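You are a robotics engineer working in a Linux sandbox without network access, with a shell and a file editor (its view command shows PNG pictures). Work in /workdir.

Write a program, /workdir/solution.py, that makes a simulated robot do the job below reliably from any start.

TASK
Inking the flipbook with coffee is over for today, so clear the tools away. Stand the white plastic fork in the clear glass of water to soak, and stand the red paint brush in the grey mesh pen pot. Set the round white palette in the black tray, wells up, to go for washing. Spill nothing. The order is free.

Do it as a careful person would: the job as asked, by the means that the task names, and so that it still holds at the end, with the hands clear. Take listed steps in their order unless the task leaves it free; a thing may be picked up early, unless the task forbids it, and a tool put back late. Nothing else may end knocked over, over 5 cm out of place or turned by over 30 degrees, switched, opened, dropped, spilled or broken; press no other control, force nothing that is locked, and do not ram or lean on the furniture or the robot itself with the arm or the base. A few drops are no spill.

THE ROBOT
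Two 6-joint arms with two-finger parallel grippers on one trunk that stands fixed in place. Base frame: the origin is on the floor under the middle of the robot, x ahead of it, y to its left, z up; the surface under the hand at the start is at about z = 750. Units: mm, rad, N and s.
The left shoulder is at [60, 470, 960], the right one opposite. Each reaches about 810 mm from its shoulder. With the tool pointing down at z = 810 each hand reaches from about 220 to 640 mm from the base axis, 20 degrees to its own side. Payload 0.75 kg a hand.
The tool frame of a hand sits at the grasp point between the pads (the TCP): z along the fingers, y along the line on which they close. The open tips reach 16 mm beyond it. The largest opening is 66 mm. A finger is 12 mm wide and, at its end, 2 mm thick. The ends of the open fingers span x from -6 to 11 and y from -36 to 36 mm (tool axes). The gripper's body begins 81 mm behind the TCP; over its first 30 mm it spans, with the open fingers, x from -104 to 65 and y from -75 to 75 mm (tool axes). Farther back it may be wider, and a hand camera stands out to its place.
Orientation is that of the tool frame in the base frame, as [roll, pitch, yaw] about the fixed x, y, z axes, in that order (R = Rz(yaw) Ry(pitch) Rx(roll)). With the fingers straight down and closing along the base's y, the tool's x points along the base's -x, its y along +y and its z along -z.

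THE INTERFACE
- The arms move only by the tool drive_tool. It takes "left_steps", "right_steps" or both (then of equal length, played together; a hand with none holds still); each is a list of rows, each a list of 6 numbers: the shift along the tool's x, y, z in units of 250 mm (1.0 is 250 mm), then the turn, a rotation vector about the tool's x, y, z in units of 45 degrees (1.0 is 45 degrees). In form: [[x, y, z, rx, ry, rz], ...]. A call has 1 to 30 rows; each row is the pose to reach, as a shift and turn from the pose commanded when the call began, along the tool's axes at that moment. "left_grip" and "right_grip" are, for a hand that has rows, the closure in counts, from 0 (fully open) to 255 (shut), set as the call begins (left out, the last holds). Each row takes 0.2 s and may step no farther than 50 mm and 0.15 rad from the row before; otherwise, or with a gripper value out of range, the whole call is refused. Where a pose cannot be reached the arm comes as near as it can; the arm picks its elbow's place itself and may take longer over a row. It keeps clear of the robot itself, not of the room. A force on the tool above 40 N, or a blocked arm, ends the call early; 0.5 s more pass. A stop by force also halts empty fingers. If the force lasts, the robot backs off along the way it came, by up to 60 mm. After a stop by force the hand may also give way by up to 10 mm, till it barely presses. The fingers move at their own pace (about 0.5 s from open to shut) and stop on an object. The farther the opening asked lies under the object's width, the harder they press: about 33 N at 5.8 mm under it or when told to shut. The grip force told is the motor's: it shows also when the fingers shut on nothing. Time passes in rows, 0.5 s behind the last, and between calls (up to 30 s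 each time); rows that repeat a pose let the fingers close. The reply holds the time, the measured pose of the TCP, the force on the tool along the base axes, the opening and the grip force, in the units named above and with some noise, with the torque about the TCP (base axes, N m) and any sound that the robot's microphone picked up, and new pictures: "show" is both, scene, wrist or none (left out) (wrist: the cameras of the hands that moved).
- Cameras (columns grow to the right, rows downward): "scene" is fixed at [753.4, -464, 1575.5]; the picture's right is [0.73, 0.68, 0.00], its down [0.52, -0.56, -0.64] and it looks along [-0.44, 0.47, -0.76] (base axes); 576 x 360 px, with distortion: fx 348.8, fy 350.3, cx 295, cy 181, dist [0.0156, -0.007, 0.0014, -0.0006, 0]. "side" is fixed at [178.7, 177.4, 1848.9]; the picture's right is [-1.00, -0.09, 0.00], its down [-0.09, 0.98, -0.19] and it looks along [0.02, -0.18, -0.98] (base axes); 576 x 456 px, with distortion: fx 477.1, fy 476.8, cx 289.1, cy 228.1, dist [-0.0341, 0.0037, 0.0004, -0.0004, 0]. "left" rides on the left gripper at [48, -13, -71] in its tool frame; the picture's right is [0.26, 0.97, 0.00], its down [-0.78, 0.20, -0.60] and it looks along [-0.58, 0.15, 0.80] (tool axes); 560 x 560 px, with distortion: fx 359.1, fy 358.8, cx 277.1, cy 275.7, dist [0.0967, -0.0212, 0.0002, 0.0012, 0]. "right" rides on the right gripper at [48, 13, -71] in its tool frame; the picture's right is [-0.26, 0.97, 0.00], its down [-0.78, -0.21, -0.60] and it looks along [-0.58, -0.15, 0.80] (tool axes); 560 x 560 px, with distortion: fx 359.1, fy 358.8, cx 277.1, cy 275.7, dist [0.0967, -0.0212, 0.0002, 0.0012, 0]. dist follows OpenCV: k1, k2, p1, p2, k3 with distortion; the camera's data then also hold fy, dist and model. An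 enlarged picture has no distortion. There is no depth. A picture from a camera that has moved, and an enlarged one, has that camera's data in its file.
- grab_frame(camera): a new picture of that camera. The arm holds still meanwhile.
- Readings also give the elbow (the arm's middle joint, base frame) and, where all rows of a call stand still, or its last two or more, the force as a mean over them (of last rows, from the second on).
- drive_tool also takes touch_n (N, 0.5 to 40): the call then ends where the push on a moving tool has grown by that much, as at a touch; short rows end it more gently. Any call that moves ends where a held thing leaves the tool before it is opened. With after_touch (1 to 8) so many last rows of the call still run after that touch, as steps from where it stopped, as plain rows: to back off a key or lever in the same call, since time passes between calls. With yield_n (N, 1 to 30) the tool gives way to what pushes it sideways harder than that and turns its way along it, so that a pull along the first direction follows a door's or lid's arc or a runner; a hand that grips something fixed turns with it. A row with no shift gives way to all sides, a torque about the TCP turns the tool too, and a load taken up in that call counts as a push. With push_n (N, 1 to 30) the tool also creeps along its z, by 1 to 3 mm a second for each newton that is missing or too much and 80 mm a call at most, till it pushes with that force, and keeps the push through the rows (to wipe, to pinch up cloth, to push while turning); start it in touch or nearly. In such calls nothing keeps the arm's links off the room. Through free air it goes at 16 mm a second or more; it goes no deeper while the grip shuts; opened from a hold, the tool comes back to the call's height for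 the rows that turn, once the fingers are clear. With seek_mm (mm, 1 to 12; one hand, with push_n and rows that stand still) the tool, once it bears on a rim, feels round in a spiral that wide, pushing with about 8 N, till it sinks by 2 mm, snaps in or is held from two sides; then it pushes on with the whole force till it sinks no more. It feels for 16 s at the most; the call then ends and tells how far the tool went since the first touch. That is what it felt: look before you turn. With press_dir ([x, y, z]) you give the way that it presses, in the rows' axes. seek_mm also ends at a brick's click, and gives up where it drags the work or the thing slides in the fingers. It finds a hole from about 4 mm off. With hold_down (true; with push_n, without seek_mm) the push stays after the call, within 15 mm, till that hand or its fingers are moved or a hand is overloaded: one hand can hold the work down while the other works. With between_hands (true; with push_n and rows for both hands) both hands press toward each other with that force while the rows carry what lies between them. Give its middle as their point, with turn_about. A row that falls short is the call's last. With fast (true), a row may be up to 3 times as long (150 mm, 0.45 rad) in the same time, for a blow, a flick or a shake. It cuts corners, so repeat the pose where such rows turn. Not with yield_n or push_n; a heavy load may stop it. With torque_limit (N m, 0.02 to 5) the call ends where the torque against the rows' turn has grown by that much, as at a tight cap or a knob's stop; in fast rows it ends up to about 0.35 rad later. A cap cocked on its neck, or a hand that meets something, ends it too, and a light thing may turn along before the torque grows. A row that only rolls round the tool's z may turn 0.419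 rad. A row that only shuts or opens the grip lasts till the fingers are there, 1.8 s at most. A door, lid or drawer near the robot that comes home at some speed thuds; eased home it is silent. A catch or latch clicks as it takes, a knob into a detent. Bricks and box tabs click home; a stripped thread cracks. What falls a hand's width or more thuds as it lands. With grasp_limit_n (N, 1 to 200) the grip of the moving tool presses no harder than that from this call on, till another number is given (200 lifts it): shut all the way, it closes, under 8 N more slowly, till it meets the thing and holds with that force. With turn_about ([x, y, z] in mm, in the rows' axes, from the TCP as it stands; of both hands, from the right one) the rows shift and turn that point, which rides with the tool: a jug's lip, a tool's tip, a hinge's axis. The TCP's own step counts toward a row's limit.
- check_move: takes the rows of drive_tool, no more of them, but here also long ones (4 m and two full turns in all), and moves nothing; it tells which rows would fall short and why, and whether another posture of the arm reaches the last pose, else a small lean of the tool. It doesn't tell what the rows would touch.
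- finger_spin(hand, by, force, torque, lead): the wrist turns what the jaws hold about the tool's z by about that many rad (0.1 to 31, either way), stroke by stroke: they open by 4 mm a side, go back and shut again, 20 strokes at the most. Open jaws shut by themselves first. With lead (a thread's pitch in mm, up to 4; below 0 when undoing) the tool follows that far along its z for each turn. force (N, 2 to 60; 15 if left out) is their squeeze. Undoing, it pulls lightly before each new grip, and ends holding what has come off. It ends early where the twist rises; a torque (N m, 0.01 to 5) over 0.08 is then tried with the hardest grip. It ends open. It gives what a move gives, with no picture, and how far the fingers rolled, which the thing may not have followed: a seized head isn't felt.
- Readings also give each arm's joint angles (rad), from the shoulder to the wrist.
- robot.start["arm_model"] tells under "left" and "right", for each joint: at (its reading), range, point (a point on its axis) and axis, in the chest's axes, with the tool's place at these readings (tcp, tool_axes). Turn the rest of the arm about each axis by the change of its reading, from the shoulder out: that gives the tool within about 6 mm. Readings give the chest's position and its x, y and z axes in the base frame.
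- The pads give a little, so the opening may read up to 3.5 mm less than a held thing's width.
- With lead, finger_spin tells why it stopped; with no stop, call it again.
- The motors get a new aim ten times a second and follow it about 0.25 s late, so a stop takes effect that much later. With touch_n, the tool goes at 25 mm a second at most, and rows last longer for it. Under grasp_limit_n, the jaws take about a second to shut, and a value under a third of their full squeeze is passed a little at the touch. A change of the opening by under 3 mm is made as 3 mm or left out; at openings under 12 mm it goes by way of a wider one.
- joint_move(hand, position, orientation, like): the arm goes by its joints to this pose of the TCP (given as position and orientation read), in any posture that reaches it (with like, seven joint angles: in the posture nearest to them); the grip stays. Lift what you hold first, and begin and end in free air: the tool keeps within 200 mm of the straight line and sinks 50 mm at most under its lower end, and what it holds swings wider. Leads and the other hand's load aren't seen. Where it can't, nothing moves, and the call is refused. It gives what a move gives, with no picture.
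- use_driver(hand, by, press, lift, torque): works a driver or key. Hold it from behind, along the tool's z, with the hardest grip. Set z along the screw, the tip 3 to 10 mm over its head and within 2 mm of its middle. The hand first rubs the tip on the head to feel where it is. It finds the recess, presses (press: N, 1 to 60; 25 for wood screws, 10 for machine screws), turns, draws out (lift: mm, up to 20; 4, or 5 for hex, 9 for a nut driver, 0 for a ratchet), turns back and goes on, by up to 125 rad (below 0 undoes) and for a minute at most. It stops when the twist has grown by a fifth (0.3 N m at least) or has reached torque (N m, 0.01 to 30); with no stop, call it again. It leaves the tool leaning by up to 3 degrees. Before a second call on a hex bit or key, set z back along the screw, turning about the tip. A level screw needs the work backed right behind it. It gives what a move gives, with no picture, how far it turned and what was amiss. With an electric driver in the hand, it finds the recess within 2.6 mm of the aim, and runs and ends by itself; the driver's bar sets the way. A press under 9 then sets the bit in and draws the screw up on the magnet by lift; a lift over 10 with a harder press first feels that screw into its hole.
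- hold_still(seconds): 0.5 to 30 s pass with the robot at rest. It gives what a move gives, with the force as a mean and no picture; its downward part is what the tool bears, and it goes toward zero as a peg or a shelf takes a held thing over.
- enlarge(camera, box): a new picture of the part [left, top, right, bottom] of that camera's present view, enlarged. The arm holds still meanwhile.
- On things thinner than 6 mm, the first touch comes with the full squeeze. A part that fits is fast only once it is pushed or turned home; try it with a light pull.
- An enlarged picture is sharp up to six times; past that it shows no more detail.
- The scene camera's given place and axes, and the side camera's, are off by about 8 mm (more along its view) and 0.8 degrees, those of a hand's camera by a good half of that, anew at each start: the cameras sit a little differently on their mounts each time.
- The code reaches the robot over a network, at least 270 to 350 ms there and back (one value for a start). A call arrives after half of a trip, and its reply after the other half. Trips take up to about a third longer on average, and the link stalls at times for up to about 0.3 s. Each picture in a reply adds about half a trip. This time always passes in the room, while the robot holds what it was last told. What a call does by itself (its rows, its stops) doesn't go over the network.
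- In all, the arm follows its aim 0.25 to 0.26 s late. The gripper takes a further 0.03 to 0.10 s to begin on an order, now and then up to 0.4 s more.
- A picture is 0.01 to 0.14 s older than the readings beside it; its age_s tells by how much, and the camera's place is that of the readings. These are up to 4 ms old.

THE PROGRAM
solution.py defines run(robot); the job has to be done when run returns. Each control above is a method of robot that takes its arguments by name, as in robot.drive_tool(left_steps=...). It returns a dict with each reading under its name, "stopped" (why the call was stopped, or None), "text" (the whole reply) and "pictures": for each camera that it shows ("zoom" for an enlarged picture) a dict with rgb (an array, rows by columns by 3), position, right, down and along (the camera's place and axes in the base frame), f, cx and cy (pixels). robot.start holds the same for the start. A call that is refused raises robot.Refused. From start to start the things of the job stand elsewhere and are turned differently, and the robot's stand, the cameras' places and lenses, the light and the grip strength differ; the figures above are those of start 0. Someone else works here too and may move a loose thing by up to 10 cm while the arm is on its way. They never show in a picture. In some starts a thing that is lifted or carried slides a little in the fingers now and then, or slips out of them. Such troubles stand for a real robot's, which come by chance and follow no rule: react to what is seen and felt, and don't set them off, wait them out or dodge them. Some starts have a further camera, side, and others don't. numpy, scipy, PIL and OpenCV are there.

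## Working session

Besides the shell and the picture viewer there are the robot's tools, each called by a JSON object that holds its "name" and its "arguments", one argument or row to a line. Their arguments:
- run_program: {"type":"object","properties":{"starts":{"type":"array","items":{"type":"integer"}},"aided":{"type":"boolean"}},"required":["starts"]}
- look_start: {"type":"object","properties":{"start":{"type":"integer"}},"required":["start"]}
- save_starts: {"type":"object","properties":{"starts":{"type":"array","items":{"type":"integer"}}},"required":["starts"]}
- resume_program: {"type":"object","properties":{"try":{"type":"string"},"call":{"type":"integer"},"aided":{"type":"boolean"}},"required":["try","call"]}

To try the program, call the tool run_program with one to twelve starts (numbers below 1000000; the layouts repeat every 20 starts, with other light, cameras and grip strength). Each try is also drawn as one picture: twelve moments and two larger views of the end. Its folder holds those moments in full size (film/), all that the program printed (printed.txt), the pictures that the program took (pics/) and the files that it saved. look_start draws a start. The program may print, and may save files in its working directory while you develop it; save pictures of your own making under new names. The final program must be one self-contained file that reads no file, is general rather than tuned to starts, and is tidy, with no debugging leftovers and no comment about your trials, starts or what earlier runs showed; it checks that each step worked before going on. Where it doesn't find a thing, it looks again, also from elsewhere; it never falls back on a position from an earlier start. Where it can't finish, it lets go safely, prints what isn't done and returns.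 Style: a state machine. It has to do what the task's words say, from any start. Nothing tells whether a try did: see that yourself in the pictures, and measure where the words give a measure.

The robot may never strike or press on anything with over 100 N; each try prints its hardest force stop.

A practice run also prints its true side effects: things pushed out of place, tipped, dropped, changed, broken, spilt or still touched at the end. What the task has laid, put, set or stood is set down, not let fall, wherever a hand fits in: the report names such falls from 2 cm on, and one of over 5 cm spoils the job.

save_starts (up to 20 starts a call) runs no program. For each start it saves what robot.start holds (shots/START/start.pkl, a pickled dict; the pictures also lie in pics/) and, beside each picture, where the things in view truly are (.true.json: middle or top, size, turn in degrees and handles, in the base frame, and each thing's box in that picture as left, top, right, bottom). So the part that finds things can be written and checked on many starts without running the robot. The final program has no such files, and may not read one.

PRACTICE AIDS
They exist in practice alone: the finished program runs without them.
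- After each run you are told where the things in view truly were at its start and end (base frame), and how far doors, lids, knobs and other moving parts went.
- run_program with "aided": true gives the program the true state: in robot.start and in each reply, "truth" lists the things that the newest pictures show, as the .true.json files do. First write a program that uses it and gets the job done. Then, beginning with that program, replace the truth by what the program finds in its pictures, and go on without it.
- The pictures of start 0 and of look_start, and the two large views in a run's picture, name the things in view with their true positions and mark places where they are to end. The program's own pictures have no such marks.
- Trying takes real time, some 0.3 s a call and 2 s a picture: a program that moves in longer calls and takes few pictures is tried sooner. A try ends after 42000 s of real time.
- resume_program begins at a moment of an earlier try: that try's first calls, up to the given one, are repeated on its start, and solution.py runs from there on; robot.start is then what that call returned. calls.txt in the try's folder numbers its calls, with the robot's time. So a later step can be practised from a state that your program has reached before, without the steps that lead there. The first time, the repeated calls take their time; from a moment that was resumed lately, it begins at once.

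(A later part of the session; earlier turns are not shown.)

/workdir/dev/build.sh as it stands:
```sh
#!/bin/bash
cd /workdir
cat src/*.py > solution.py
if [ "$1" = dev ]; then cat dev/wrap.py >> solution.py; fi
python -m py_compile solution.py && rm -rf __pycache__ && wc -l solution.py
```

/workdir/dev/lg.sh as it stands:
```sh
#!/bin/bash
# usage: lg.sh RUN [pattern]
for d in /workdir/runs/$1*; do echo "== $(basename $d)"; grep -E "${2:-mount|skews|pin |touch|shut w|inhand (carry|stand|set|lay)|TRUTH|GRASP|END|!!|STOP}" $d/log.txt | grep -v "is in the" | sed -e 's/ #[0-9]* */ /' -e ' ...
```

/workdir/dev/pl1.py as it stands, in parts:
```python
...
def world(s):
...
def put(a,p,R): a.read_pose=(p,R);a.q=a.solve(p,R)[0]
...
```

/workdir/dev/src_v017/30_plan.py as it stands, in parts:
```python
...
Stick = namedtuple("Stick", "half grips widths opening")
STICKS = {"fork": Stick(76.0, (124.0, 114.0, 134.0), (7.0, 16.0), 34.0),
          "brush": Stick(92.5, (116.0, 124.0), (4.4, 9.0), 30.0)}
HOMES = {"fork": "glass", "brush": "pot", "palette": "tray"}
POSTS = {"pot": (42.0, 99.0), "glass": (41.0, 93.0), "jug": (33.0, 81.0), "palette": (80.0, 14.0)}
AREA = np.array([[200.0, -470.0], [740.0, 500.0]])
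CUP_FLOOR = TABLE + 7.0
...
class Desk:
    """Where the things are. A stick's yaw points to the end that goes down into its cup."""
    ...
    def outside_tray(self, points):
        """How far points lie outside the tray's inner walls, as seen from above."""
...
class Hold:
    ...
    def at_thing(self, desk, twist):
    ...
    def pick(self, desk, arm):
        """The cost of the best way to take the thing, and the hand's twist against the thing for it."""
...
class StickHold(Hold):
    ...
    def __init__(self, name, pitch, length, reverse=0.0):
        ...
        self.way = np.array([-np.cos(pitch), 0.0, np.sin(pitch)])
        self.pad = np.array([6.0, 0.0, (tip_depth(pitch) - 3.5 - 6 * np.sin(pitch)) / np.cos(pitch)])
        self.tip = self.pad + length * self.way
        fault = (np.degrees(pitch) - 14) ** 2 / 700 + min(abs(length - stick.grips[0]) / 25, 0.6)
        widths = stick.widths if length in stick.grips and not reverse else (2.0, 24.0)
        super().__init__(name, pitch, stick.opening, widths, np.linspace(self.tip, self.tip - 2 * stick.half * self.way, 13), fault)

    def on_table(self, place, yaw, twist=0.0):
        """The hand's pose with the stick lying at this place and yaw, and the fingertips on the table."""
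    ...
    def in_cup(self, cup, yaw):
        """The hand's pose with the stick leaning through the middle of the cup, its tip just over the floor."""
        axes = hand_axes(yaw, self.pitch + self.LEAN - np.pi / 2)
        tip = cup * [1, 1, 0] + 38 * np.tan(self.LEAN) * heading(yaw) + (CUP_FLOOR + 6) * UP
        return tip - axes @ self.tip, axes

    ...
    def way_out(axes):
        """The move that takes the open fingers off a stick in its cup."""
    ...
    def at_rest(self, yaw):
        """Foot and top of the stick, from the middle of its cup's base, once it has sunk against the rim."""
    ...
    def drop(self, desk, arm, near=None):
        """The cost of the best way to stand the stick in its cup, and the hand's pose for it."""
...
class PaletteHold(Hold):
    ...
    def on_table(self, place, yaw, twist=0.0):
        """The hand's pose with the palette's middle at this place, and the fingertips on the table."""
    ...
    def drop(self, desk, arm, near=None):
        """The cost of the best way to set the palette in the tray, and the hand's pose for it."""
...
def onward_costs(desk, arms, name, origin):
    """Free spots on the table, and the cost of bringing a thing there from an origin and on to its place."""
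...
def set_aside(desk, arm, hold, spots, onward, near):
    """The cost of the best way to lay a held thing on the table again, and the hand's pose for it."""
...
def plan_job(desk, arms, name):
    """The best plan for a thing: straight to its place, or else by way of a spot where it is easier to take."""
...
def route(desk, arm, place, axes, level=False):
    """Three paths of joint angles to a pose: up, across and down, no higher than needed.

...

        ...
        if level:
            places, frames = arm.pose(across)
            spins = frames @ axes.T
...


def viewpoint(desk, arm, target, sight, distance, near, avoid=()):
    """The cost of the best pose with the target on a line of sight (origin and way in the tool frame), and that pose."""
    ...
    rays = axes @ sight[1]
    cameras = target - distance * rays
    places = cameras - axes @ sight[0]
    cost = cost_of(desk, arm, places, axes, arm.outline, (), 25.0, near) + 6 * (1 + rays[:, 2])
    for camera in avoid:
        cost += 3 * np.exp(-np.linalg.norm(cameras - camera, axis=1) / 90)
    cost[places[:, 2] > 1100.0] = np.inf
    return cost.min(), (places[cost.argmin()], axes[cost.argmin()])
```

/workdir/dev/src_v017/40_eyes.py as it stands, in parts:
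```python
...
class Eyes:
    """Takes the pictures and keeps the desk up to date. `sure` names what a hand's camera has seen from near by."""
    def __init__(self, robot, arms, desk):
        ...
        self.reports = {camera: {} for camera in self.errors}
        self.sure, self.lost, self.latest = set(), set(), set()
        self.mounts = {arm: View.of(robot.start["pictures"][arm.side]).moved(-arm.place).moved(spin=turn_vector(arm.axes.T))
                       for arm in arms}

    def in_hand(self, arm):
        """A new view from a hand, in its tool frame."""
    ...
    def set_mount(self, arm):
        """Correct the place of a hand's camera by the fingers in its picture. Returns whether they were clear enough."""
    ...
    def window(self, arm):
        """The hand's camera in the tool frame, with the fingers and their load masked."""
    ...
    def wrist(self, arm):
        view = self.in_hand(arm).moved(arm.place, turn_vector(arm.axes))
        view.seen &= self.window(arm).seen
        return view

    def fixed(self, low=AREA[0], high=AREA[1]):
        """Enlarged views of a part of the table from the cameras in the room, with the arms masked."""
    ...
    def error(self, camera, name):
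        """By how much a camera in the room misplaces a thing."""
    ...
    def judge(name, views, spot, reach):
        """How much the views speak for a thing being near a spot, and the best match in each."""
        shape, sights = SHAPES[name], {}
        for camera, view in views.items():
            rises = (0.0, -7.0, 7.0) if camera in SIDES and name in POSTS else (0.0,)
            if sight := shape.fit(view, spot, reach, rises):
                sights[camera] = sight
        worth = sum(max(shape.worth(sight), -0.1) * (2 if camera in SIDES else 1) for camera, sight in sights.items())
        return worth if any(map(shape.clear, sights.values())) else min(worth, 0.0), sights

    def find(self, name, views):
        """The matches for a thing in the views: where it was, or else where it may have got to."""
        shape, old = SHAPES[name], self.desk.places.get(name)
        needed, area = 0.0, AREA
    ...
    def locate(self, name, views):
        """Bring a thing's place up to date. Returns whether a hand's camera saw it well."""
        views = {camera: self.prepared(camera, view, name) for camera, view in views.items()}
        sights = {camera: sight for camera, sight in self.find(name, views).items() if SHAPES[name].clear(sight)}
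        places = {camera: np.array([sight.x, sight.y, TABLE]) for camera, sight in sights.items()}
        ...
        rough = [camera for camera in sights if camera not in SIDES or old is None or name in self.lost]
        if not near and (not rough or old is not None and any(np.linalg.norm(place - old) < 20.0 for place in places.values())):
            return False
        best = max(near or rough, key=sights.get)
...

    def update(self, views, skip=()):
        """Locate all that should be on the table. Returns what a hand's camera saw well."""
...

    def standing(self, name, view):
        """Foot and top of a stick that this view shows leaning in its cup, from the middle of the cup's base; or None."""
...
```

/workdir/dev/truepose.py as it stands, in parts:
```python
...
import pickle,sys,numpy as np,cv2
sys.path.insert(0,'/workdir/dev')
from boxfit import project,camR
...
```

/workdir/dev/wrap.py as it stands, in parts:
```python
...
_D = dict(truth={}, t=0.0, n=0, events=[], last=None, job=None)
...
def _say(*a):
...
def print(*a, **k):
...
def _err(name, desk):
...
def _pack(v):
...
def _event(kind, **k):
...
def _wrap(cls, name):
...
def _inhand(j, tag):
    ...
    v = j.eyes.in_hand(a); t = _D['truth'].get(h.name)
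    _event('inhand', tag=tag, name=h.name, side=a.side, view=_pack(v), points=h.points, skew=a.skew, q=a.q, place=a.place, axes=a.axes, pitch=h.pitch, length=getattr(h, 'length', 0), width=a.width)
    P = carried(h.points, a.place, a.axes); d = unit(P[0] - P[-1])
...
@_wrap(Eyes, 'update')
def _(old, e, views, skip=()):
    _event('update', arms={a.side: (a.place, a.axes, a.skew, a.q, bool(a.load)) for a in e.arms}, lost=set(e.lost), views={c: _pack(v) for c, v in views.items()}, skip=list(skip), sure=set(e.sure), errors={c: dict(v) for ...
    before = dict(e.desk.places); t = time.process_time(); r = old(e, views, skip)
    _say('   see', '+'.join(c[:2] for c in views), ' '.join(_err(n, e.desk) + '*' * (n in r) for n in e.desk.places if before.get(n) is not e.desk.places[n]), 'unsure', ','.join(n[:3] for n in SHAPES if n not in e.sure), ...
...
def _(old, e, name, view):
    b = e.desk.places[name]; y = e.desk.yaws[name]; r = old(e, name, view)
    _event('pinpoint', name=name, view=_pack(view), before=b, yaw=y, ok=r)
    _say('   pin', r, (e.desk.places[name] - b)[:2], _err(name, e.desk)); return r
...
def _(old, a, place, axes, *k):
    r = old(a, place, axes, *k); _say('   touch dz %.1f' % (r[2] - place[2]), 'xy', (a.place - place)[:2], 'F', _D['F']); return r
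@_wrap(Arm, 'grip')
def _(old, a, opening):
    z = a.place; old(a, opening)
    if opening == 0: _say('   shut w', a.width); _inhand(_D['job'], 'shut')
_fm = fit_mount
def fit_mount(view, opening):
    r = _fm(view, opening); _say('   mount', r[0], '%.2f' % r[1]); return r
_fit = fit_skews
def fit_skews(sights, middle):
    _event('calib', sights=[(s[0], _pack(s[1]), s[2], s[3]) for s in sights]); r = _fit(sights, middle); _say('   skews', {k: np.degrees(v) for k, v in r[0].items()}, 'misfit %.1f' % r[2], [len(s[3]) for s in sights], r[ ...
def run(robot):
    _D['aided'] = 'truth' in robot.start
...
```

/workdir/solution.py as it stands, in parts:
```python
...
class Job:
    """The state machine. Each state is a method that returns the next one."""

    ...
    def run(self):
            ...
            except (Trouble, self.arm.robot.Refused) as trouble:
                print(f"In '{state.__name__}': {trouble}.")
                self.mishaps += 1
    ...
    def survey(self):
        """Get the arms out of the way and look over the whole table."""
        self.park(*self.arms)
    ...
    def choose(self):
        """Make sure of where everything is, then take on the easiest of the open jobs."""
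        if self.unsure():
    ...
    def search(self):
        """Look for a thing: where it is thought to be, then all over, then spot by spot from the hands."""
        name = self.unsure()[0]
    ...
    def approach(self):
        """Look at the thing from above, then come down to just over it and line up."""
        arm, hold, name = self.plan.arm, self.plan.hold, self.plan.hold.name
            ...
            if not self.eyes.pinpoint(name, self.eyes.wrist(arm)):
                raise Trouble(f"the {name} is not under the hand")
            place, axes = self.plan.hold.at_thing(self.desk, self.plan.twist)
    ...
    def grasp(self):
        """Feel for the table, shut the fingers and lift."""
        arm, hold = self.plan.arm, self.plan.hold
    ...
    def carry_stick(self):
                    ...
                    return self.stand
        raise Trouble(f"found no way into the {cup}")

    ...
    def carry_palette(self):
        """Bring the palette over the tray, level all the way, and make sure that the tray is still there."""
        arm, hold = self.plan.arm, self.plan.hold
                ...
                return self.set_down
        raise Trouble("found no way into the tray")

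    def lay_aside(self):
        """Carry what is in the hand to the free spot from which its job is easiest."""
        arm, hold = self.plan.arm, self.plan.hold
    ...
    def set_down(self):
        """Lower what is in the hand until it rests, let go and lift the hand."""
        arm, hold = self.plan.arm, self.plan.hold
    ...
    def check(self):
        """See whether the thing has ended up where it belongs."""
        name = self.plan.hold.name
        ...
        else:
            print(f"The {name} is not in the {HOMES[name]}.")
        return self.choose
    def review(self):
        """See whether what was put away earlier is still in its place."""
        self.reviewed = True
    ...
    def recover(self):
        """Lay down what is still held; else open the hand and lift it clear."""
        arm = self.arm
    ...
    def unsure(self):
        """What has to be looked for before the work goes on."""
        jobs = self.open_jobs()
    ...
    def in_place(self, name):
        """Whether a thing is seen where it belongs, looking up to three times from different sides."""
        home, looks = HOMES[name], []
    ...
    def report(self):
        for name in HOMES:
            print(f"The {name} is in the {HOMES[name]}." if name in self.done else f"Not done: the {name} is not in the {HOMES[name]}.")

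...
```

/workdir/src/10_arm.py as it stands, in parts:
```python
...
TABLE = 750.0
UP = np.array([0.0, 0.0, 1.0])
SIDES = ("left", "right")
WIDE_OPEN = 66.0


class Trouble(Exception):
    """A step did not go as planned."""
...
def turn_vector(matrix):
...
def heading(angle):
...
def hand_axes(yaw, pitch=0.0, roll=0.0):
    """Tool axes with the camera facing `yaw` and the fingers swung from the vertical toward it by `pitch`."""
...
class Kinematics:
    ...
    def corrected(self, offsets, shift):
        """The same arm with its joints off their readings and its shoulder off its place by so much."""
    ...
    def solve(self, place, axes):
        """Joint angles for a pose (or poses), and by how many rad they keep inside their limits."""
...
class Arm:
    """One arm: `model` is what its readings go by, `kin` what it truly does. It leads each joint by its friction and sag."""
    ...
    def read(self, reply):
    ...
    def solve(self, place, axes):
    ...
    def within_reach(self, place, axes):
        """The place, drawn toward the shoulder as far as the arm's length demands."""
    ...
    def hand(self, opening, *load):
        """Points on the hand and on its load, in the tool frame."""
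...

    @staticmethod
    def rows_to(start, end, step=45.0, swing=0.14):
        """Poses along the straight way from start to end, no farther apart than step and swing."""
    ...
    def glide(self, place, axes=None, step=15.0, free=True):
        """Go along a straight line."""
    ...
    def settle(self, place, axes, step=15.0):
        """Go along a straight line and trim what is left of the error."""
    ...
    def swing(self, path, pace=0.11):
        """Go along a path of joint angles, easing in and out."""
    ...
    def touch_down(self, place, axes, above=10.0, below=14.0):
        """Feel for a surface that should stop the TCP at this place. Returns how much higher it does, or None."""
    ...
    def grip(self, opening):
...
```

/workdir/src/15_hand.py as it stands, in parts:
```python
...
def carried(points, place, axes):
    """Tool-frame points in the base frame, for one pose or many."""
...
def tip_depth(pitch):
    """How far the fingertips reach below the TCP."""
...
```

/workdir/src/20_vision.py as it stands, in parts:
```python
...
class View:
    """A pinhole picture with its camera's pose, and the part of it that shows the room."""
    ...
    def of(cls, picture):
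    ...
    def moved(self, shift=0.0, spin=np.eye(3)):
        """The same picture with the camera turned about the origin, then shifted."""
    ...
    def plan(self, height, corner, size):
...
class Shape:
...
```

```bash
cd /workdir && cat > dev/ed.py <<'EOF'
def sub(path, pairs):
    s=open(path).read()
    for a,b in pairs:
        assert s.count(a)==1,(path,a,s.count(a))
        s=s.replace(a,b)
    open(path,'w').write(s)
def between(path,a,b,new):
    s=open(path).read();i=s.index(a);j=s.index(b,i) if b else len(s)
    open(path,'w').write(s[:i]+new+s[j:])
EOF
python - <<'EOF'
import sys;sys.path.insert(0,'dev')
from ed import *
sub('src/30_plan.py',[
('STICKS = {"fork": Stick(76.0, (124.0, 114.0, 134.0), (7.0, 16.0), 34.0),\n          "brush": Stick(92.5, (116.0, 124.0), (4.4, 9.0), 30.0)}',
 'STICKS = {"fork": Stick(76.0, (122.0, 112.0, 130.0), (EMPTY, 16.0), 34.0),\n          "brush": Stick(92.5, (116.0, 122.0), (4.0, 9.0), 30.0)}'),
('self.pad = np.array([6.0, 0.0, (tip_depth(pitch) - 3.5 - 6 * np.sin(pitch)) / np.cos(pitch)])','self.pad = np.array([4.5, 0.0, (tip_depth(pitch) - 3.5 - 4.5 * np.sin(pitch)) / np.cos(pitch)])'),
("else (2.0, 24.0)","else (EMPTY, 24.0)"),
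("its tip just over the floor","its tip on the floor"),
("(CUP_FLOOR + 6) * UP","CUP_FLOOR * UP"),
("38 * np.tan(self.LEAN) * heading(yaw)","44 * np.tan(self.LEAN) * heading(yaw)"),
("places, frames = arm.pose(across)","places, frames = arm.kin.pose(across)"),
("""    for camera in avoid:
        cost += 3 * np.exp(-np.linalg.norm(cameras - camera, axis=1) / 90)
""","""    for place, frame in avoid:
        cost += 3 * np.exp(-np.linalg.norm(places - place, axis=1) / 90) + 4 * np.exp(-np.linalg.norm(axes - frame, axis=(1, 2)) / 1.3)
"""),
("""(origin and way in the tool frame), and that pose.\"\"\"""","""(origin and way in the tool frame), and that pose.

    Poses like those to avoid cost more.
    \"\"\""""),
("""    cameras = target - distance * rays
    places = cameras - axes @ sight[0]
""","""    places = target - distance * rays - axes @ sight[0]
"""),
])
sub('src/10_arm.py',[("WIDE_OPEN = 66.0\n","WIDE_OPEN = 66.0\nEMPTY = 1.2\n")])
sub('src/40_eyes.py',[
("""        self.sure, self.lost, self.latest = set(), set(), set()
        self.mounts = {arm: View.of(robot.start["pictures"][arm.side]).moved(-arm.place).moved(spin=turn_vector(arm.axes.T))
                       for arm in arms}
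""","""        self.shapes = dict(SHAPES)
        self.sure, self.lost = set(), set()
        self.mounts = {arm: View.of(robot.start["pictures"][arm.side]).moved(-arm.place).moved(spin=arm.axes.T) for arm in arms}

    def lose(self, name):
        \"\"\"Note that a thing may have fallen or rolled to anywhere.\"\"\"
        self.sure.discard(name)
        self.lost.add(name)
        if name == "fork":
            self.shapes[name] = FALLEN_FORK
"""),
("""        view = self.in_hand(arm).moved(arm.place, turn_vector(arm.axes))
        view.seen &= self.window(arm).seen
        return view
""","""        \"\"\"A new view of the room from a hand.\"\"\"
        view = self.in_hand(arm).moved(arm.place, arm.axes)
        view.seen &= self.window(arm).seen
        return view
"""),
("""    @staticmethod
    def judge(name, views, spot, reach):""","""    def judge(self, name, views, spot, reach):"""),
("""        shape, sights = SHAPES[name], {}
        for camera, view in views.items():
            rises = (0.0, -7.0, 7.0) if camera in SIDES and name in POSTS else (0.0,)
            if sight := shape.fit(view, spot, reach, rises):
                sights[camera] = sight
""","""        shape = self.shapes[name]
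        sights = {camera: sight for camera, view in views.items() if (sight := shape.fit(view, spot, reach))}
"""),
("shape, old = SHAPES[name], self.desk.places.get(name)","shape, old = self.shapes[name], self.desk.places.get(name)"),
("if SHAPES[name].clear(sight)}","if self.shapes[name].clear(sight)}"),
("""        if not near and (not rough or old is not None and any(np.linalg.norm(place - old) < 20.0 for place in places.values())):
""","""        stayed = any(np.linalg.norm(place - old) < (10.0 if name in self.errors.get(camera, ()) else 20.0)
                     for camera, place in places.items() if old is not None)
        if not near and (stayed or not rough):
"""),
])
between('src/40_eyes.py','    def update(self','    def standing(self','''    def update(self, views, names):
        """Locate these things. Returns those that a hand's camera saw well."""
        return {name for name in names if self.locate(name, views)}

    def unmoved(self, name, reach):
        """Whether the cameras in the room leave a thing where it is thought to be."""
        place = self.desk.places[name][:2]
        self.locate(name, self.fixed(place - reach, place + reach))
        return name in self.sure

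    def pinpoint(self, name, view):
        """Line a thing up from just above it; a stick only across its length. Returns whether it is still there."""
        shape, place, yaw = self.shapes[name], self.desk.places[name], self.desk.yaws[name]
        sight = shape.fit(view, place[:2], 22.0, (-3.0, 0.0, 3.0, 6.0), yaw if name in STICKS else None)
        if not sight or not shape.clear(sight, 0.22):
            return False
        shift = np.array([sight.x, sight.y, TABLE]) - place
        if np.linalg.norm(shift) > 20.0:
            return False
        if name in STICKS:
            shift -= shift @ heading(sight.yaw) * heading(sight.yaw)
        self.desk.places[name], self.desk.yaws[name] = place + shift, sight.yaw
        return True

''')
EOF
cat > src/50_job.py <<'EOF'


# ---------------------------------------------------------------- the job

class Job:
    """The state machine. Each state is a method that returns the next one."""

    ATTEMPTS = 12
    MISHAPS = 40
    HOVER = 32.0
    SWEEP = np.array([(x, y, TABLE) for x in (300.0, 450.0, 600.0) for y in (-340.0, -170.0, 0.0, 170.0, 340.0)])

    def __init__(self, robot):
        self.arms = [Arm(robot, side) for side in SIDES]
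        self.desk = Desk()
        self.eyes = Eyes(robot, self.arms, self.desk)
        self.done, self.unchecked = set(), set()
        self.attempts = dict.fromkeys(HOMES, 0)
        self.looks = {name: [] for name in SHAPES}
        self.arm = self.arms[1]
        self.plan = self.goal = self.origin = None
        self.calibrated = False
        self.failed = []

    def run(self):
        state = self.survey
        while state and len(self.failed) < self.MISHAPS + 8:
            try:
                state = state()
            except (Trouble, self.arm.robot.Refused) as trouble:
                print(f"In '{state.__name__}': {trouble}.")
                self.failed.append(state)
                state = self.recover
        self.report()

    # ------------------------------------------------------------ states

    def survey(self):
        """Get the arms out of the way and look over the whole table."""
        self.park(*self.arms)
        self.eyes.update(self.eyes.fixed(), self.lying())
        return self.choose if self.calibrated else self.calibrate

    def calibrate(self):
        """Learn where each hand's camera sits, and by the palette's outline how far each arm is off its readings."""
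        for arm in self.arms:
            for yaw in (0.0, -0.4, 0.4):
                self.travel(arm, np.array([310.0, 0.9 * arm.kin.shoulder[1], 1080.0]), hand_axes(yaw, np.radians(50)))
                if self.eyes.set_mount(arm):
                    break
        for _ in range(3):
            sights = [sight for arm in self.arms[::-1] for sight in self.palette_sights(arm)]
            if not sights:
                break
            errors, middle, misfit = fit_errors(sights, self.desk.places["palette"][:2])
            if misfit < 4.0:
                for arm, own in zip(self.arms, errors):
                    arm.kin, self.eyes.mounts[arm] = corrected(arm.model, self.eyes.mounts[arm], own)
                self.desk.places["palette"] = np.append(middle, TABLE)
                break
        self.calibrated = True
        return self.choose

    def choose(self):
        """Make sure of where everything is, then take on the easiest of the open jobs."""
        if self.unsure():
            return self.search
        if {"palette", "tray"} <= self.eyes.sure and self.in_tray():
            self.done.add("palette")
        names = [name for name in self.open_jobs() if {name, HOMES[name]} <= self.eyes.sure]
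        if not names:
            return self.review if self.unchecked else self.finish
        plans = {name: plan_job(self.desk, self.arms, name) for name in names}
        name = min(plans, key=lambda name: plans[name].cost - 1.5 * (name == "palette" and plans[name].hold is not None))
        self.attempts[name] += 1
        if plans[name].hold is None:
            self.attempts[name] += 3
            self.eyes.sure -= {name, HOMES[name]}
            return self.choose
        self.plan = plans[name]
        return self.approach

    def search(self):
        """Look for a thing: where it is thought to be, then all over, then spot by spot from the hands."""
        name = self.unsure()[0]
        looks = self.looks[name]
        if len(looks) % 4 == 1:
            self.survey()
        last = self.desk.places.get(name, self.SWEEP[7])
        spots = self.SWEEP[np.linalg.norm(self.SWEEP - last, axis=1).argsort()]
        target = last if len(looks) < 2 or len(looks) % 4 == 1 else spots[(len(looks) - 2) * 3 // 4]
        self.look(self.arms, target, 380.0 if name == "tray" else 290.0, looks)
        if name in STICKS and name not in self.eyes.sure and len(looks) == 2 and self.in_place(name):
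            self.done.add(name)
        for other in self.eyes.sure | self.done:
            self.looks[other].clear()
        return self.choose

    def approach(self):
        """Look at the thing from above, then come down to just over it and line up."""
        arm, hold, name = self.plan.arm, self.plan.hold, self.plan.hold.name
        before = self.desk.places[name]
        near = arm.solve(*hold.at_thing(self.desk, self.plan.twist))[0]
        if name not in self.look([arm], before, 250.0, [], near)[1]:
            self.eyes.sure.discard(name)
        cost, twist = hold.pick(self.desk, arm)
        if self.unsure() or np.linalg.norm(self.desk.places[name] - before) > 12.0 or not np.isfinite(cost):
            return self.choose
        arm.grip(hold.opening)
        place, axes = hold.at_thing(self.desk, twist)
        self.travel(arm, arm.within_reach(place + 75 * UP, axes), axes)
        for _ in range(4):
            if not self.eyes.pinpoint(name, self.eyes.wrist(arm)):
                raise Trouble(f"the {name} is not under the hand")
            place, axes = hold.at_thing(self.desk, twist)
            if np.linalg.norm(place + self.HOVER * UP - arm.place) < 8.0:
                break
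            arm.glide(arm.within_reach(np.append(place[:2], arm.place[2]), axes), axes)
            arm.settle(place + self.HOVER * UP, axes, 10.0)
        self.goal = place, axes
        return self.grasp

    def grasp(self):
        """Feel for the table, shut the fingers and lift."""
        arm, hold = self.plan.arm, self.plan.hold
        place, axes = self.goal
        self.unchecked = set(self.done)
        rise = arm.touch_down(place, axes)
        if rise is None or hold.name == "palette" and rise > 9.0:
            raise Trouble("the fingers did not come down on the table")
        arm.glide(place + (rise + hold.LIFT) * UP, axes, free=False)
        arm.grip(0.0)
        self.check_grip()
        arm.load, self.origin = (hold.points,), self.desk.places.pop(hold.name)
        arm.glide(place + self.HOVER * UP, axes, 5.0)
        self.check_grip()
        if self.plan.relay:
            return self.lay_aside
        return self.carry_palette if hold.name == "palette" else self.carry_stick

    def carry_stick(self):
        """Bring the stick over its cup, and make sure that the cup is still there."""
        arm, hold, cup = self.plan.arm, self.plan.hold, HOMES[self.plan.hold.name]
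        looks = []
        for _ in range(4):
            if cup not in self.eyes.sure:
                self.look([arm], self.desk.places[cup] + 50 * UP, 280.0, looks)
            cost, (place, axes) = hold.drop(self.desk, arm, arm.q)
            if cup in self.eyes.sure and np.isfinite(cost):
                self.travel(arm, place + 120 * UP, axes)
                arm.settle(place + 120 * UP, axes)
                self.check_grip()
                if self.eyes.unmoved(cup, 160.0):
                    self.goal = place, axes
                    return self.stand
        raise Trouble(f"found no way into the {cup}")

    def stand(self):
        """Lower the stick until it stands on the cup's floor, let go and draw back."""
        arm, hold, cup = self.plan.arm, self.plan.hold, HOMES[self.plan.hold.name]
        place, axes = self.goal
        arm.glide(place + 25 * UP, axes, 8.0)
        if not self.eyes.unmoved(cup, 160.0):
            arm.glide(place + 120 * UP, axes, 8.0)
            raise Trouble(f"the {cup} is not under the hand")
        place = place + (arm.touch_down(place, axes, 10.0, 8.0) or 0.0) * UP
        arm.glide(place, axes, free=False)
        arm.grip(hold.opening)
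        arm.load = ()
        self.desk.standing[hold.name] = hold.at_rest(np.arctan2(-axes[0, 1], axes[1, 1]))
        arm.glide(place + hold.way_out(axes), axes, 8.0)
        return self.check

    def carry_palette(self):
        """Bring the palette over the tray, level all the way, and make sure that the tray is still there."""
        arm, hold = self.plan.arm, self.plan.hold
        cost, (place, axes) = hold.drop(self.desk, arm, arm.q)
        if not np.isfinite(cost):
            raise Trouble("found no way into the tray")
        self.travel(arm, arm.within_reach(place + 95 * UP, axes), axes)
        self.check_grip()
        if not self.eyes.unmoved("tray", 290.0):
            raise Trouble("the tray is not under the hand")
        self.goal = place, axes
        return self.set_down

    def lay_aside(self):
        """Carry what is in the hand to the free spot from which its job is easiest."""
        arm, hold = self.plan.arm, self.plan.hold
        cost, pose = set_aside(self.desk, arm, hold, *onward_costs(self.desk, self.arms, hold.name, self.origin), arm.q)
        self.goal = pose if np.isfinite(cost) else hold.on_table(self.origin, self.desk.yaws[hold.name], self.plan.twist)
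        self.travel(arm, self.goal[0] + self.HOVER * UP, self.goal[1])
        return self.set_down

    def set_down(self):
        """Lower what is in the hand until it rests, let go and lift the hand."""
        arm, hold = self.plan.arm, self.plan.hold
        place, axes = self.goal
        place = place + hold.LIFT * UP
        place = place + (arm.touch_down(place, axes) or 0.0) * UP
        arm.glide(place, axes, free=False)
        self.release()
        arm.glide(place + self.HOVER * UP, axes, 6.0)
        return self.check if hold.name == "palette" and self.in_tray() else self.choose

    def check(self):
        """See whether the thing has ended up where it belongs."""
        name = self.plan.hold.name
        if self.in_place(name):
            self.done.add(name)
        else:
            print(f"The {name} is not in the {HOMES[name]}.")
        return self.choose

    def review(self):
        """See whether what was put away earlier is still in its place."""
        name = self.unchecked.pop()
        if not self.in_place(name):
            self.done.discard(name)
        return self.choose

    def recover(self):
        """Lay down what is still held; else open the hand and lift it clear."""
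        arm = self.arm
        stuck = self.failed[-1] == self.set_down or self.failed[-3:] == [self.lay_aside] * 3
        if arm.load and arm.width > EMPTY and not stuck:
            return self.lay_aside
        if arm.load:
            self.release()
            self.eyes.lose(self.plan.hold.name)
        elif self.failed[-1] in (self.approach, self.grasp):
            arm.grip(self.plan.hold.opening)
            self.eyes.lose(self.plan.hold.name)
        if arm.place[2] < TABLE + 60:
            arm.glide(arm.within_reach(arm.place + 35 * UP, arm.axes), step=8.0)
        return self.choose if self.calibrated else self.survey

    def finish(self):
        self.park(*self.arms)

    # ------------------------------------------------------------ helpers

    def open_jobs(self):
        return [name for name in HOMES
                if name not in self.done and self.attempts[name] < self.ATTEMPTS and len(self.failed) < self.MISHAPS]

    def lying(self):
        """The things that should be on the table or in the tray."""
        held = [self.plan.hold.name] if self.arm.load else []
        return [name for name in SHAPES if name not in held and name not in self.desk.standing]

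    def unsure(self):
        """What has to be looked for before the work goes on."""
        jobs = self.open_jobs()
        limits = {name: 14 if name in jobs + [HOMES[job] for job in jobs] else 2 for name in SHAPES}
        return [name for name in SHAPES if jobs and name not in self.eyes.sure | self.done and len(self.looks[name]) < limits[name]]

    def check_grip(self):
        low, high = self.plan.hold.widths
        if not low < self.plan.arm.width < high:
            raise Trouble(f"the {self.plan.hold.name} is not held well")

    def release(self):
        """Open the hand, and note where what it held should be now."""
        arm, hold = self.plan.arm, self.plan.hold
        arm.grip(hold.opening)
        points = carried(hold.points, arm.place, arm.axes)
        self.desk.places[hold.name] = np.append(points[:, :2].mean(0), TABLE)
        if hold.name in STICKS:
            self.desk.yaws[hold.name] = np.arctan2(*(points[0] - points[-1])[1::-1]) + hold.reverse
        self.eyes.sure.discard(hold.name)
        arm.load = ()

    def travel(self, arm, place, axes):
        self.arm = arm
        for path in route(self.desk, arm, place, axes, level=bool(arm.load) and self.plan.hold.name == "palette"):
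            arm.swing(path, 0.08 if arm.load else 0.11)

    def park(self, *arms):
        for arm in arms:
            place = np.array([260.0, arm.kin.shoulder[1], 1080.0])
            if np.linalg.norm(arm.place - place) > 30.0:
                self.travel(arm, place, hand_axes(0.0))

    def aim(self, arms, target, distance, looks, near=None):
        """Bring the camera of the best suited of these arms to bear on a target, from a pose that is added to `looks`."""
        arm = self.arm if self.arm in arms else arms[0]
        for distance in distance * np.array([1.0, 1.2, 0.85, 1.5]):
            poses = {arm: viewpoint(self.desk, arm, target, self.eyes.sight(arm), distance, arm.q if near is None else near, looks)
                     for arm in arms}
            best = min(poses, key=lambda arm: poses[arm][0])
            if np.isfinite(poses[best][0]):
                arm = best
                self.park(*(other for other in self.arms if other is not arm))
                self.travel(arm, *poses[arm][1])
                break
        if not arm.load and arm.width < WIDE_OPEN - 5:
            arm.grip(WIDE_OPEN)
        looks.append((arm.place, arm.axes))
        return arm

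    def look(self, arms, target, distance, looks, near=None):
        """Look at a spot from a hand. Returns the view and what it showed well."""
        arm = self.aim(arms, target, distance, looks, near)
        view = self.eyes.wrist(arm)
        return view, self.eyes.update({arm.side: view}, self.lying())

    def palette_sights(self, arm):
        """Four views of the palette from this hand, turned differently each time."""
        sights, looks = [], []
        for spot in [None] * 3 + list(self.SWEEP[::-1]):
            if spot is None or sights:
                spot = self.desk.places.get("palette", self.SWEEP[12])
            self.aim([arm], spot, 320.0, looks)
            view = self.eyes.wrist(arm)
            for sight in SHAPES["palette"].search(view, *AREA)[:1]:
                outline = palette_outline(view, np.array([sight.x, sight.y]))
                if sight.match > 0.7 * SHAPES["palette"].least:
                    self.desk.places["palette"], self.desk.yaws["palette"] = np.array([sight.x, sight.y, TABLE]), 0.0
                    if len(outline) > 70:
                        sights.append((arm, arm.q, view.moved(-arm.place).moved(spin=arm.axes.T), outline))
            if len(sights) == 4 or sights and len(looks) > 7:
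                break
        return sights

    def in_tray(self):
        return self.desk.outside_tray(self.desk.places["palette"]) < -65.0

    def in_place(self, name):
        """Whether a thing is seen where it belongs, looking up to three times from different sides."""
        home, looks = HOMES[name], []
        while len(looks) < 3 and home in self.desk.places:
            target = self.desk.places[name] if name == "palette" else self.desk.places[home] + 50 * UP
            view, seen = self.look(self.arms, target, 270.0, looks)
            if name == "palette" and name in seen:
                return self.in_tray()
            if name in STICKS and (line := self.eyes.standing(name, view)):
                self.desk.standing[name] = line
                self.desk.places.pop(name, None)
                return True
        self.desk.standing.pop(name, None)
        self.eyes.lose(name)
        return False

    def report(self):
        for name in HOMES:
            print(f"The {name} is in the {HOMES[name]}." if name in self.done else f"Not done: the {name} is not in the {HOMES[name]}.")


def run(robot):
    Job(robot).run()
EOF
python - <<'EOF'
import sys;sys.path.insert(0,'/workdir/dev')
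from ed import *
p='/workdir/dev/wrap.py'
sub(p,[("skew=a.skew, ",""),
("def _(old, e, views, skip=()):","def _(old, e, views, names):"),
("(a.place, a.axes, a.skew, a.q, bool(a.load))","(a.place, a.axes, a.q, bool(a.load))"),
("skip=list(skip)","names=list(names)"),("r = old(e, views, skip)","r = old(e, views, names)"),
("""r = old(a, place, axes, *k); _say('   touch dz %.1f' % (r[2] - place[2]), 'xy'""","""r = old(a, place, axes, *k); _say('   touch dz', r if r is None else round(r, 1), 'xy'"""),
("""    if opening == 0: _say('   shut w', a.width); _inhand(_D['job'], 'shut')""","""    if opening == 0: _say('   shut w', a.width); _inhand(_D['job'], 'shut')
@_wrap(Eyes, 'unmoved')
def _(old, e, name, reach):
    b = e.desk.places[name]; e.reports_before = {c: v.get(name) for c, v in e.reports.items()}
    r = old(e, name, reach)
    _say('   unmoved', name, r, _err(name, e.desk), [(c, (v[name] - e.error(c, name) - b)[:2]) for c, v in e.reports.items() if v.get(name) is not e.reports_before[c]]); return r"""),
("    z = a.place; old(a, opening)","    if a.load and _D['job'].plan.hold.name in STICKS: _inhand(_D['job'], 'release')\n    old(a, opening)"),
])
between(p,"_fit = fit_skews","def run(robot)","""_fit = fit_errors
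def fit_errors(sights, middle):
    _event('calib', sights=[(s[0].side, s[1], _pack(s[2]), s[3]) for s in sights]); r = _fit(sights, middle)
    _say('   errors', [(e[3:6] * 2).round(1).tolist() for e in r[0]], 'max %.1f' % np.abs(np.delete(r[0], [3, 4, 5], 1)).max(), 'misfit %.1f' % r[2], [len(s[3]) for s in sights], r[1] - _D['truth']['palette']['centre'][:2] if 'palette' in _D['truth'] else r[1]); return r
""")
sub(p,[("""    b = e.desk.places[name]; y = e.desk.yaws[name]; r = old(e, name, view)
""","""    b = e.desk.places[name]; y = e.desk.yaws[name]; r = old(e, name, view)
""")])
EOF
sed -i 's/mount|skews|pin /errors|unmoved|pin /; s/inhand (carry|stand|set|lay)/inhand (carry|stand|set|lay|rel)/' dev/lg.sh; dev/build.sh dev; cat dev/pl1.py | head -40; python dev/pl1.py 2>&1 | tail -24 | cut -c1-200
```

```text
1563 solution.py
from lib import *
g=load('10_','15_','20_','30_'); globals().update(g)
np.set_printoptions(precision=0,suppress=True,linewidth=200)
class Rb: pass
def world(s):
    r=Rb();r.start=pickle.load(open(f'shots/{s}/start.pkl','rb'));arms=[Arm(r,k) for k in SIDES]
    for a in arms: put(a,np.array([260,-470*a.kin.sign,1080.]),hand_axes(0.))
    T=truth(s);d=Desk()
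    T['jug']=dict(centre=[T['tray']['centre'][0]+190-6,T['tray']['centre'][1]-470+14,0],yaw=-65)
    for n,t in T.items(): d.places[n]=np.array([*t['centre'][:2],750.]);d.yaws[n]=0. if n=='palette' else np.radians(t['yaw']+180*(n=='fork')+90*(n=='tray'))
    return d,arms
def put(a,p,R): a.read_pose=(p,R);a.q=a.solve(p,R)[0]
def yaw_of(R): return np.arctan2(-R[0,1],R[1,1])
def play(d,arms):
    todo=['palette','fork','brush'];line=''
    for k in range(6):
        if not todo: break
        plans={n:plan_job(d,arms,n) for n in todo}
        n=min(todo,key=lambda n:plans[n].cost-1.5*(n=='palette'));p=plans[n];h=p.hold
        if h is None: line+=' | FAIL %s'%todo;break
        pl,ax=h.at_thing(d,p.twist);put(p.arm,pl,ax);cl=d.clearance(p.arm.body(p.arm.q,p.arm.hand(h.opening)),[n])
        c,(p2,a2)=set_aside(d,p.arm,h,*onward_costs(d,arms,n,d.places[n]),p.arm.q) if p.relay else h.drop(d,p.arm,p.arm.q)
        old=d.places.pop(n)
        up,ac,dn=route(d,p.arm,p2+(125 if n!='palette' and not p.relay else 15)*UP,a2,n=='palette')
        P=np.vstack([up,ac,dn]);room=np.minimum(P-p.arm.kin.low,p.arm.kin.high-P).min()
        line+=' | %s%s %.1f %s p%.0f cl%.0f y%.0f>%.0f z%.0f'%(n[0],'R'*p.relay,p.cost,p.arm.side[0],np.degrees(h.pitch),cl,np.degrees(yaw_of(ax)),np.degrees(yaw_of(a2)),p.arm.pose(ac)[0][:,2].max())
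        if n!='palette' and h.length!=STICKS[n].grips[0]: line+=' L%.0f'%h.length
        if room<0 or np.abs(np.diff(P,axis=0)).max()>.3: line+=' !room%.2f j%.2f'%(room,np.abs(np.diff(P,axis=0)).max())
        mid=carried(h.points,p2,a2).mean(0)*[1,1,0]+750*UP
        if p.relay:
            d.places[n]=mid;line+=' to%s'%mid[:2]
            if n!='palette': d.yaws[n]=yaw_of(a2)-h.reverse
        else:
            todo.remove(n)
            if n=='palette': d.places[n]=mid
            else: d.standing[n]=h.at_rest(yaw_of(a2))
    return line
if __name__=='__main__':
  for s in range(20):
    d,arms=world(s);t=time.time()
Traceback (most recent call last):
  File "/workdir/dev/pl1.py", line 41, in <module>
    print('%2d'%s,play(d,arms),'%.1fs'%(time.time()-t))
                  ~~~~^^^^^^^^
  File "/workdir/dev/pl1.py", line 26, in play
    line+=' | %s%s %.1f %s p%.0f cl%.0f y%.0f>%.0f z%.0f'%(n[0],'R'*p.relay,p.cost,p.arm.side[0],np.degrees(h.pitch),cl,np.degrees(yaw_of(ax)),np.degrees(yaw_of(a2)),p.arm.pose(ac)[0][:,2].max())
                                                                                                                                                                      ^^^^^^^^^^
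AttributeError: 'Arm' object has no attribute 'pose'
```

```bash
cd /workdir && sed -i 's/p.arm.pose(ac)/p.arm.kin.pose(ac)/' dev/pl1.py && python dev/pl1.py 2>&1 | tail -24 | cut -c1-220; cat > dev/c3.py <<'EOF'
# posterior spread of the calibration for the planned views, per layout
from pl1 import *
exec(open('/workdir/src/40_eyes.py').read(),globals())
np.set_printoptions(precision=2,suppress=True,linewidth=200)
for s in range(20):
    d,arms=world(s);E=Eyes(arms[0].robot,arms,d);J=[];line='%2d'%s
    class R: pass
    rows=[]
    for i,a in enumerate(arms):
        st=a.robot.start;a0=Arm(a.robot,a.side);E.mounts[a]=View.of(st['pictures'][a.side]).moved(-a0.place).moved(spin=a0.axes.T)
        looks=[]
        for k in range(4):
            for dist in 320*np.array([1,1.2,.85,1.5]):
                c,pose=viewpoint(d,a,d.places['palette'],E.sight(a),dist,a.q,looks)
                if np.isfinite(c): break
            put(a,*pose);looks.append(pose)
            def f(x):
                kin,v=corrected(a.model,E.mounts[a],x[2:].reshape(2,-1)[i]);p,A=kin.pose(a.q);v=v.moved(p,A);l=(d.places['palette']+np.append(x[:2],0)-v.position)@v.axes
                return np.r_[l/[.55,.55,.9],(UP@v.axes)/.02]
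            f0=f(np.zeros(32));rows.append(np.array([(f(np.eye(32)[j]*1e-3)-f0)/1e-3 for j in range(32)]).T)
            line+=' %.0f/%.0f'%(dist,np.degrees(np.arccos(-(pose[1]@E.sight(a)[1])[2])))
    M=np.vstack(rows);C=np.linalg.inv(M.T@M+np.diag([1e-6]*2+[1]*30));sd=np.sqrt(np.diag(C))[2:].reshape(2,-1)
    print(line,sd[:,3:5]*2 if 0 else (sd[:,3:6]*2).ravel(),sd[:,8]*3.5)
EOF
python dev/c3.py
```

```text
 0  | f 1.1 r p12 cl22 y86>-160 z1004 L130 | pR 4.7 r p-28 cl39 y-110>-90 z804 to[494. -22.] | p 1.7 l p30 cl27 y-50>-120 z869 | b 3.4 r p20 cl5 y-81>-20 z999 L122 3.1s
 1  | p 2.9 r p37 cl34 y60>70 z869 | f 2.2 r p4 cl14 y-79>-50 z1002 L130 | b 2.9 r p12 cl9 y-0>-20 z997 L122 0.4s
 2  | p 2.2 l p37 cl25 y-50>-70 z869 | b 1.6 r p20 cl40 y89>130 z999 L122 | f 1.7 l p4 cl20 y-89>80 z995 0.4s
 3  | f 1.0 r p12 cl36 y84>-160 z997 | b 2.3 r p4 cl17 y-114>-50 z995 L122 | p 3.9 l p30 cl9 y-10>50 z912 0.5s
 4  | f 1.9 r p12 cl9 y90>180 z997 | b 2.8 r p28 cl11 y-90>-20 z1002 L122 | pR 5.3 r p-20 cl28 y180>-170 z805 to[522. -22.] | p 2.5 l p-28 cl13 y80>-40 z864 3.7s
 5  | p 1.1 l p22 cl26 y-80>-80 z869 | f 1.6 l p4 cl14 y-70>-140 z995 | b 2.6 r p4 cl27 y-63>-40 z995 L122 0.7s
 6  | p 2.3 l p37 cl21 y-60>-70 z869 | b 2.6 r p4 cl36 y-102>-20 z995 L122 | f 3.2 r p28 cl34 y86>-150 z1009 L130 0.3s
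 7  | b 1.7 r p20 cl33 y-83>-10 z999 L122 | f 3.2 r p36 cl12 y93>-170 z1011 L130 | pR 4.2 r p-28 cl47 y-110>-80 z804 to[494. -50.] | p 1.5 l p-28 cl35 y160>-140 z864 4.5s
 8  | p 2.1 l p30 cl24 y-70>-90 z869 | f 1.5 l p4 cl26 y-79>30 z995 | b 1.7 r p20 cl31 y172>160 z999 L122 0.4s
 9  | p 2.1 l p30 cl18 y-60>-90 z869 | f 1.7 l p12 cl11 y-87>180 z997 | b 2.7 r p-4 cl25 y-127>-40 z993 L122 0.5s
10  | b 2.6 r p4 cl12 y-89>-40 z995 L122 | fR 4.2 r p36 cl23 y79>100 z849 L115 to[ 438. -246.] | f 0.9 r p12 cl54 y-80>-70 z997 | pR 6.5 r p-28 cl48 y-120>20 z884 to[ 270. -106.] | p 0.7 l p0 cl27 y-170>-110 z926 6.7s
11  | p 2.0 l p30 cl30 y-60>-90 z869 | f 1.7 l p4 cl17 y-91>50 z1002 L130 | b 2.1 r p28 cl22 y8>110 z1002 L122 0.4s
12  | f 0.8 r p20 cl54 y86>170 z999 | b 1.6 r p20 cl70 y-72>-20 z999 L122 | pR 5.1 r p-28 cl70 y-110>-50 z804 to[466. -22.] | p 1.0 l p-12 cl24 y80>120 z866 3.7s
13  | f 2.0 l p12 cl14 y-59>140 z997 | b 2.0 r p12 cl23 y180>140 z997 L122 | pR 5.2 r p37 cl35 y10>70 z809 to[438. -22.] | p 0.9 l p-12 cl25 y70>70 z866 3.3s
14  | f 1.5 r p12 cl15 y95>-40 z1004 L130 | pR 4.0 r p-28 cl43 y-110>-60 z804 to[438. -22.] | p 0.8 l p-12 cl30 y80>70 z866 | b 3.5 r p28 cl10 y-97>-10 z1002 L122 2.5s
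15  | p 1.6 l p30 cl42 y-70>-90 z869 | f 1.5 l p4 cl17 y38>20 z995 | b 1.8 r p20 cl42 y-102>-30 z999 L122 0.5s
16  | p 1.9 l p37 cl39 y-60>-70 z869 | f 2.2 l p-4 cl51 y84>20 z993 | b 2.5 r p12 cl47 y-128>-80 z997 L122 0.5s
17  | p 1.5 r p-20 cl56 y-120>-80 z865 | f 1.1 r p20 cl22 y88>160 z999 | b 1.9 r p20 cl25 y-91>-30 z999 L122 0.6s
18  | p 1.0 l p22 cl38 y-60>-80 z869 | b 2.4 r p4 cl45 y174>-40 z995 L122 | fR 6.8 l p24 cl7 y-58>30 z889 L45 to[270. 174.] | f 1.0 l p12 cl24 y-150>180 z997 2.1s
19  | p 2.0 l p30 cl29 y-60>-90 z869 | f 1.8 r p12 cl12 y87>-160 z1004 L130 | b 2.0 r p20 cl19 y-91>-30 z999 L122 0.6s
 0 320/23 320/33 320/46 320/36 320/11 320/37 320/45 320/38 [0.11 0.18 0.85 0.08 0.18 0.86] [2.53 2.4 ]
 1 320/22 320/38 320/52 320/36 320/11 320/29 320/45 320/38 [0.08 0.14 0.84 0.08 0.2  0.86] [2.58 2.45]
 2 320/12 320/28 320/45 320/38 320/29 320/37 320/54 320/56 [0.08 0.16 0.87 0.09 0.11 0.78] [2.46 2.67]
 3 320/11 320/28 320/46 320/47 320/22 320/36 320/53 320/29 [0.07 0.2  0.83 0.08 0.15 0.85] [2.49 2.58]
 4 320/24 320/33 320/46 320/38 320/11 320/29 320/45 320/38 [0.08 0.16 0.83 0.08 0.2  0.86] [2.48 2.4 ]
 5 320/11 320/29 320/35 320/45 320/33 320/56 320/48 320/53 [0.08 0.23 0.87 0.11 0.07 0.75] [2.42 2.73]
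 6 320/22 320/33 320/52 320/22 320/30 320/38 320/55 320/57 [0.08 0.19 0.86 0.08 0.12 0.78] [2.5  2.58]
 7 320/23 320/33 320/46 320/39 320/12 320/27 320/46 320/30 [0.08 0.15 0.83 0.08 0.2  0.9 ] [2.45 2.44]
 8 320/11 320/36 320/45 320/22 320/21 320/30 320/44 320/53 [0.08 0.19 0.91 0.07 0.15 0.84] [2.51 2.54]
 9 320/11 320/36 320/29 320/45 320/12 320/35 320/30 320/46 [0.08 0.21 0.85 0.08 0.14 0.88] [2.39 2.37]
10 320/29 320/46 320/39 320/46 320/12 320/28 320/46 320/46 [0.15 0.18 0.83 0.07 0.2  0.89] [2.65 2.49]
11 320/11 320/28 320/46 320/23 320/23 320/34 320/52 320/38 [0.09 0.21 0.92 0.08 0.15 0.81] [2.5  2.56]
12 320/22 320/38 320/52 320/36 320/11 320/29 320/45 320/54 [0.09 0.15 0.84 0.06 0.2  0.86] [2.6 2.5]
13 320/22 320/40 320/46 320/38 320/12 320/38 320/46 320/22 [0.08 0.15 0.84 0.08 0.2  0.88] [2.58 2.51]
14 320/23 320/33 320/45 320/36 320/12 320/28 320/46 320/24 [0.11 0.18 0.85 0.09 0.21 0.92] [2.53 2.49]
15 320/11 320/29 320/45 320/45 320/22 320/38 320/52 320/37 [0.07 0.19 0.88 0.09 0.15 0.84] [2.47 2.6 ]
16 320/12 320/29 320/45 320/56 320/22 320/38 320/52 320/46 [0.07 0.17 0.85 0.07 0.14 0.82] [2.44 2.58]
17 320/38 320/56 320/38 320/52 320/12 320/28 320/36 320/12 [0.13 0.09 0.74 0.09 0.24 0.99] [2.74 2.42]
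18 320/12 320/28 320/36 320/44 320/38 320/55 320/45 320/55 [0.08 0.23 0.88 0.22 0.17 0.77] [2.4  2.77]
19 320/12 320/28 320/45 320/23 320/22 320/40 320/45 320/38 [0.09 0.21 0.92 0.08 0.16 0.84] [2.5  2.58]
```

```bash
cd /workdir && sed -i 's/25.0, near) + 6 \* (1 + rays\[:, 2\])/25.0, near) + 12 * (1 + rays[:, 2])/' src/30_plan.py && python dev/c3.py | sed -n '1,20p' | cut -c1-130 | awk 'NR%3==0' && dev/build.sh dev
```

```text
 2 320/12 320/28 320/29 320/35 320/29 320/33 320/54 320/56 [0.11 0.2  0.94 0.1  0.11 0.78] [2.52 2.68]
 5 320/11 320/23 320/23 320/29 320/33 320/38 320/56 320/44 [0.11 0.24 0.97 0.13 0.1  0.76] [2.41 2.72]
 8 320/11 320/29 320/23 320/35 320/21 320/22 320/34 320/46 [0.12 0.23 0.97 0.09 0.18 0.88] [2.49 2.51]
11 320/11 320/28 320/23 320/35 320/22 320/29 320/27 320/38 [0.12 0.24 0.97 0.12 0.18 0.89] [2.51 2.57]
14 320/21 320/22 320/36 320/45 320/12 320/28 320/24 320/35 [0.09 0.18 0.87 0.12 0.23 0.97] [2.51 2.49]
17 320/38 320/38 320/56 320/52 320/12 320/10 320/35 320/28 [0.13 0.09 0.74 0.1  0.28 1.01] [2.74 2.41]
1563 solution.py
```

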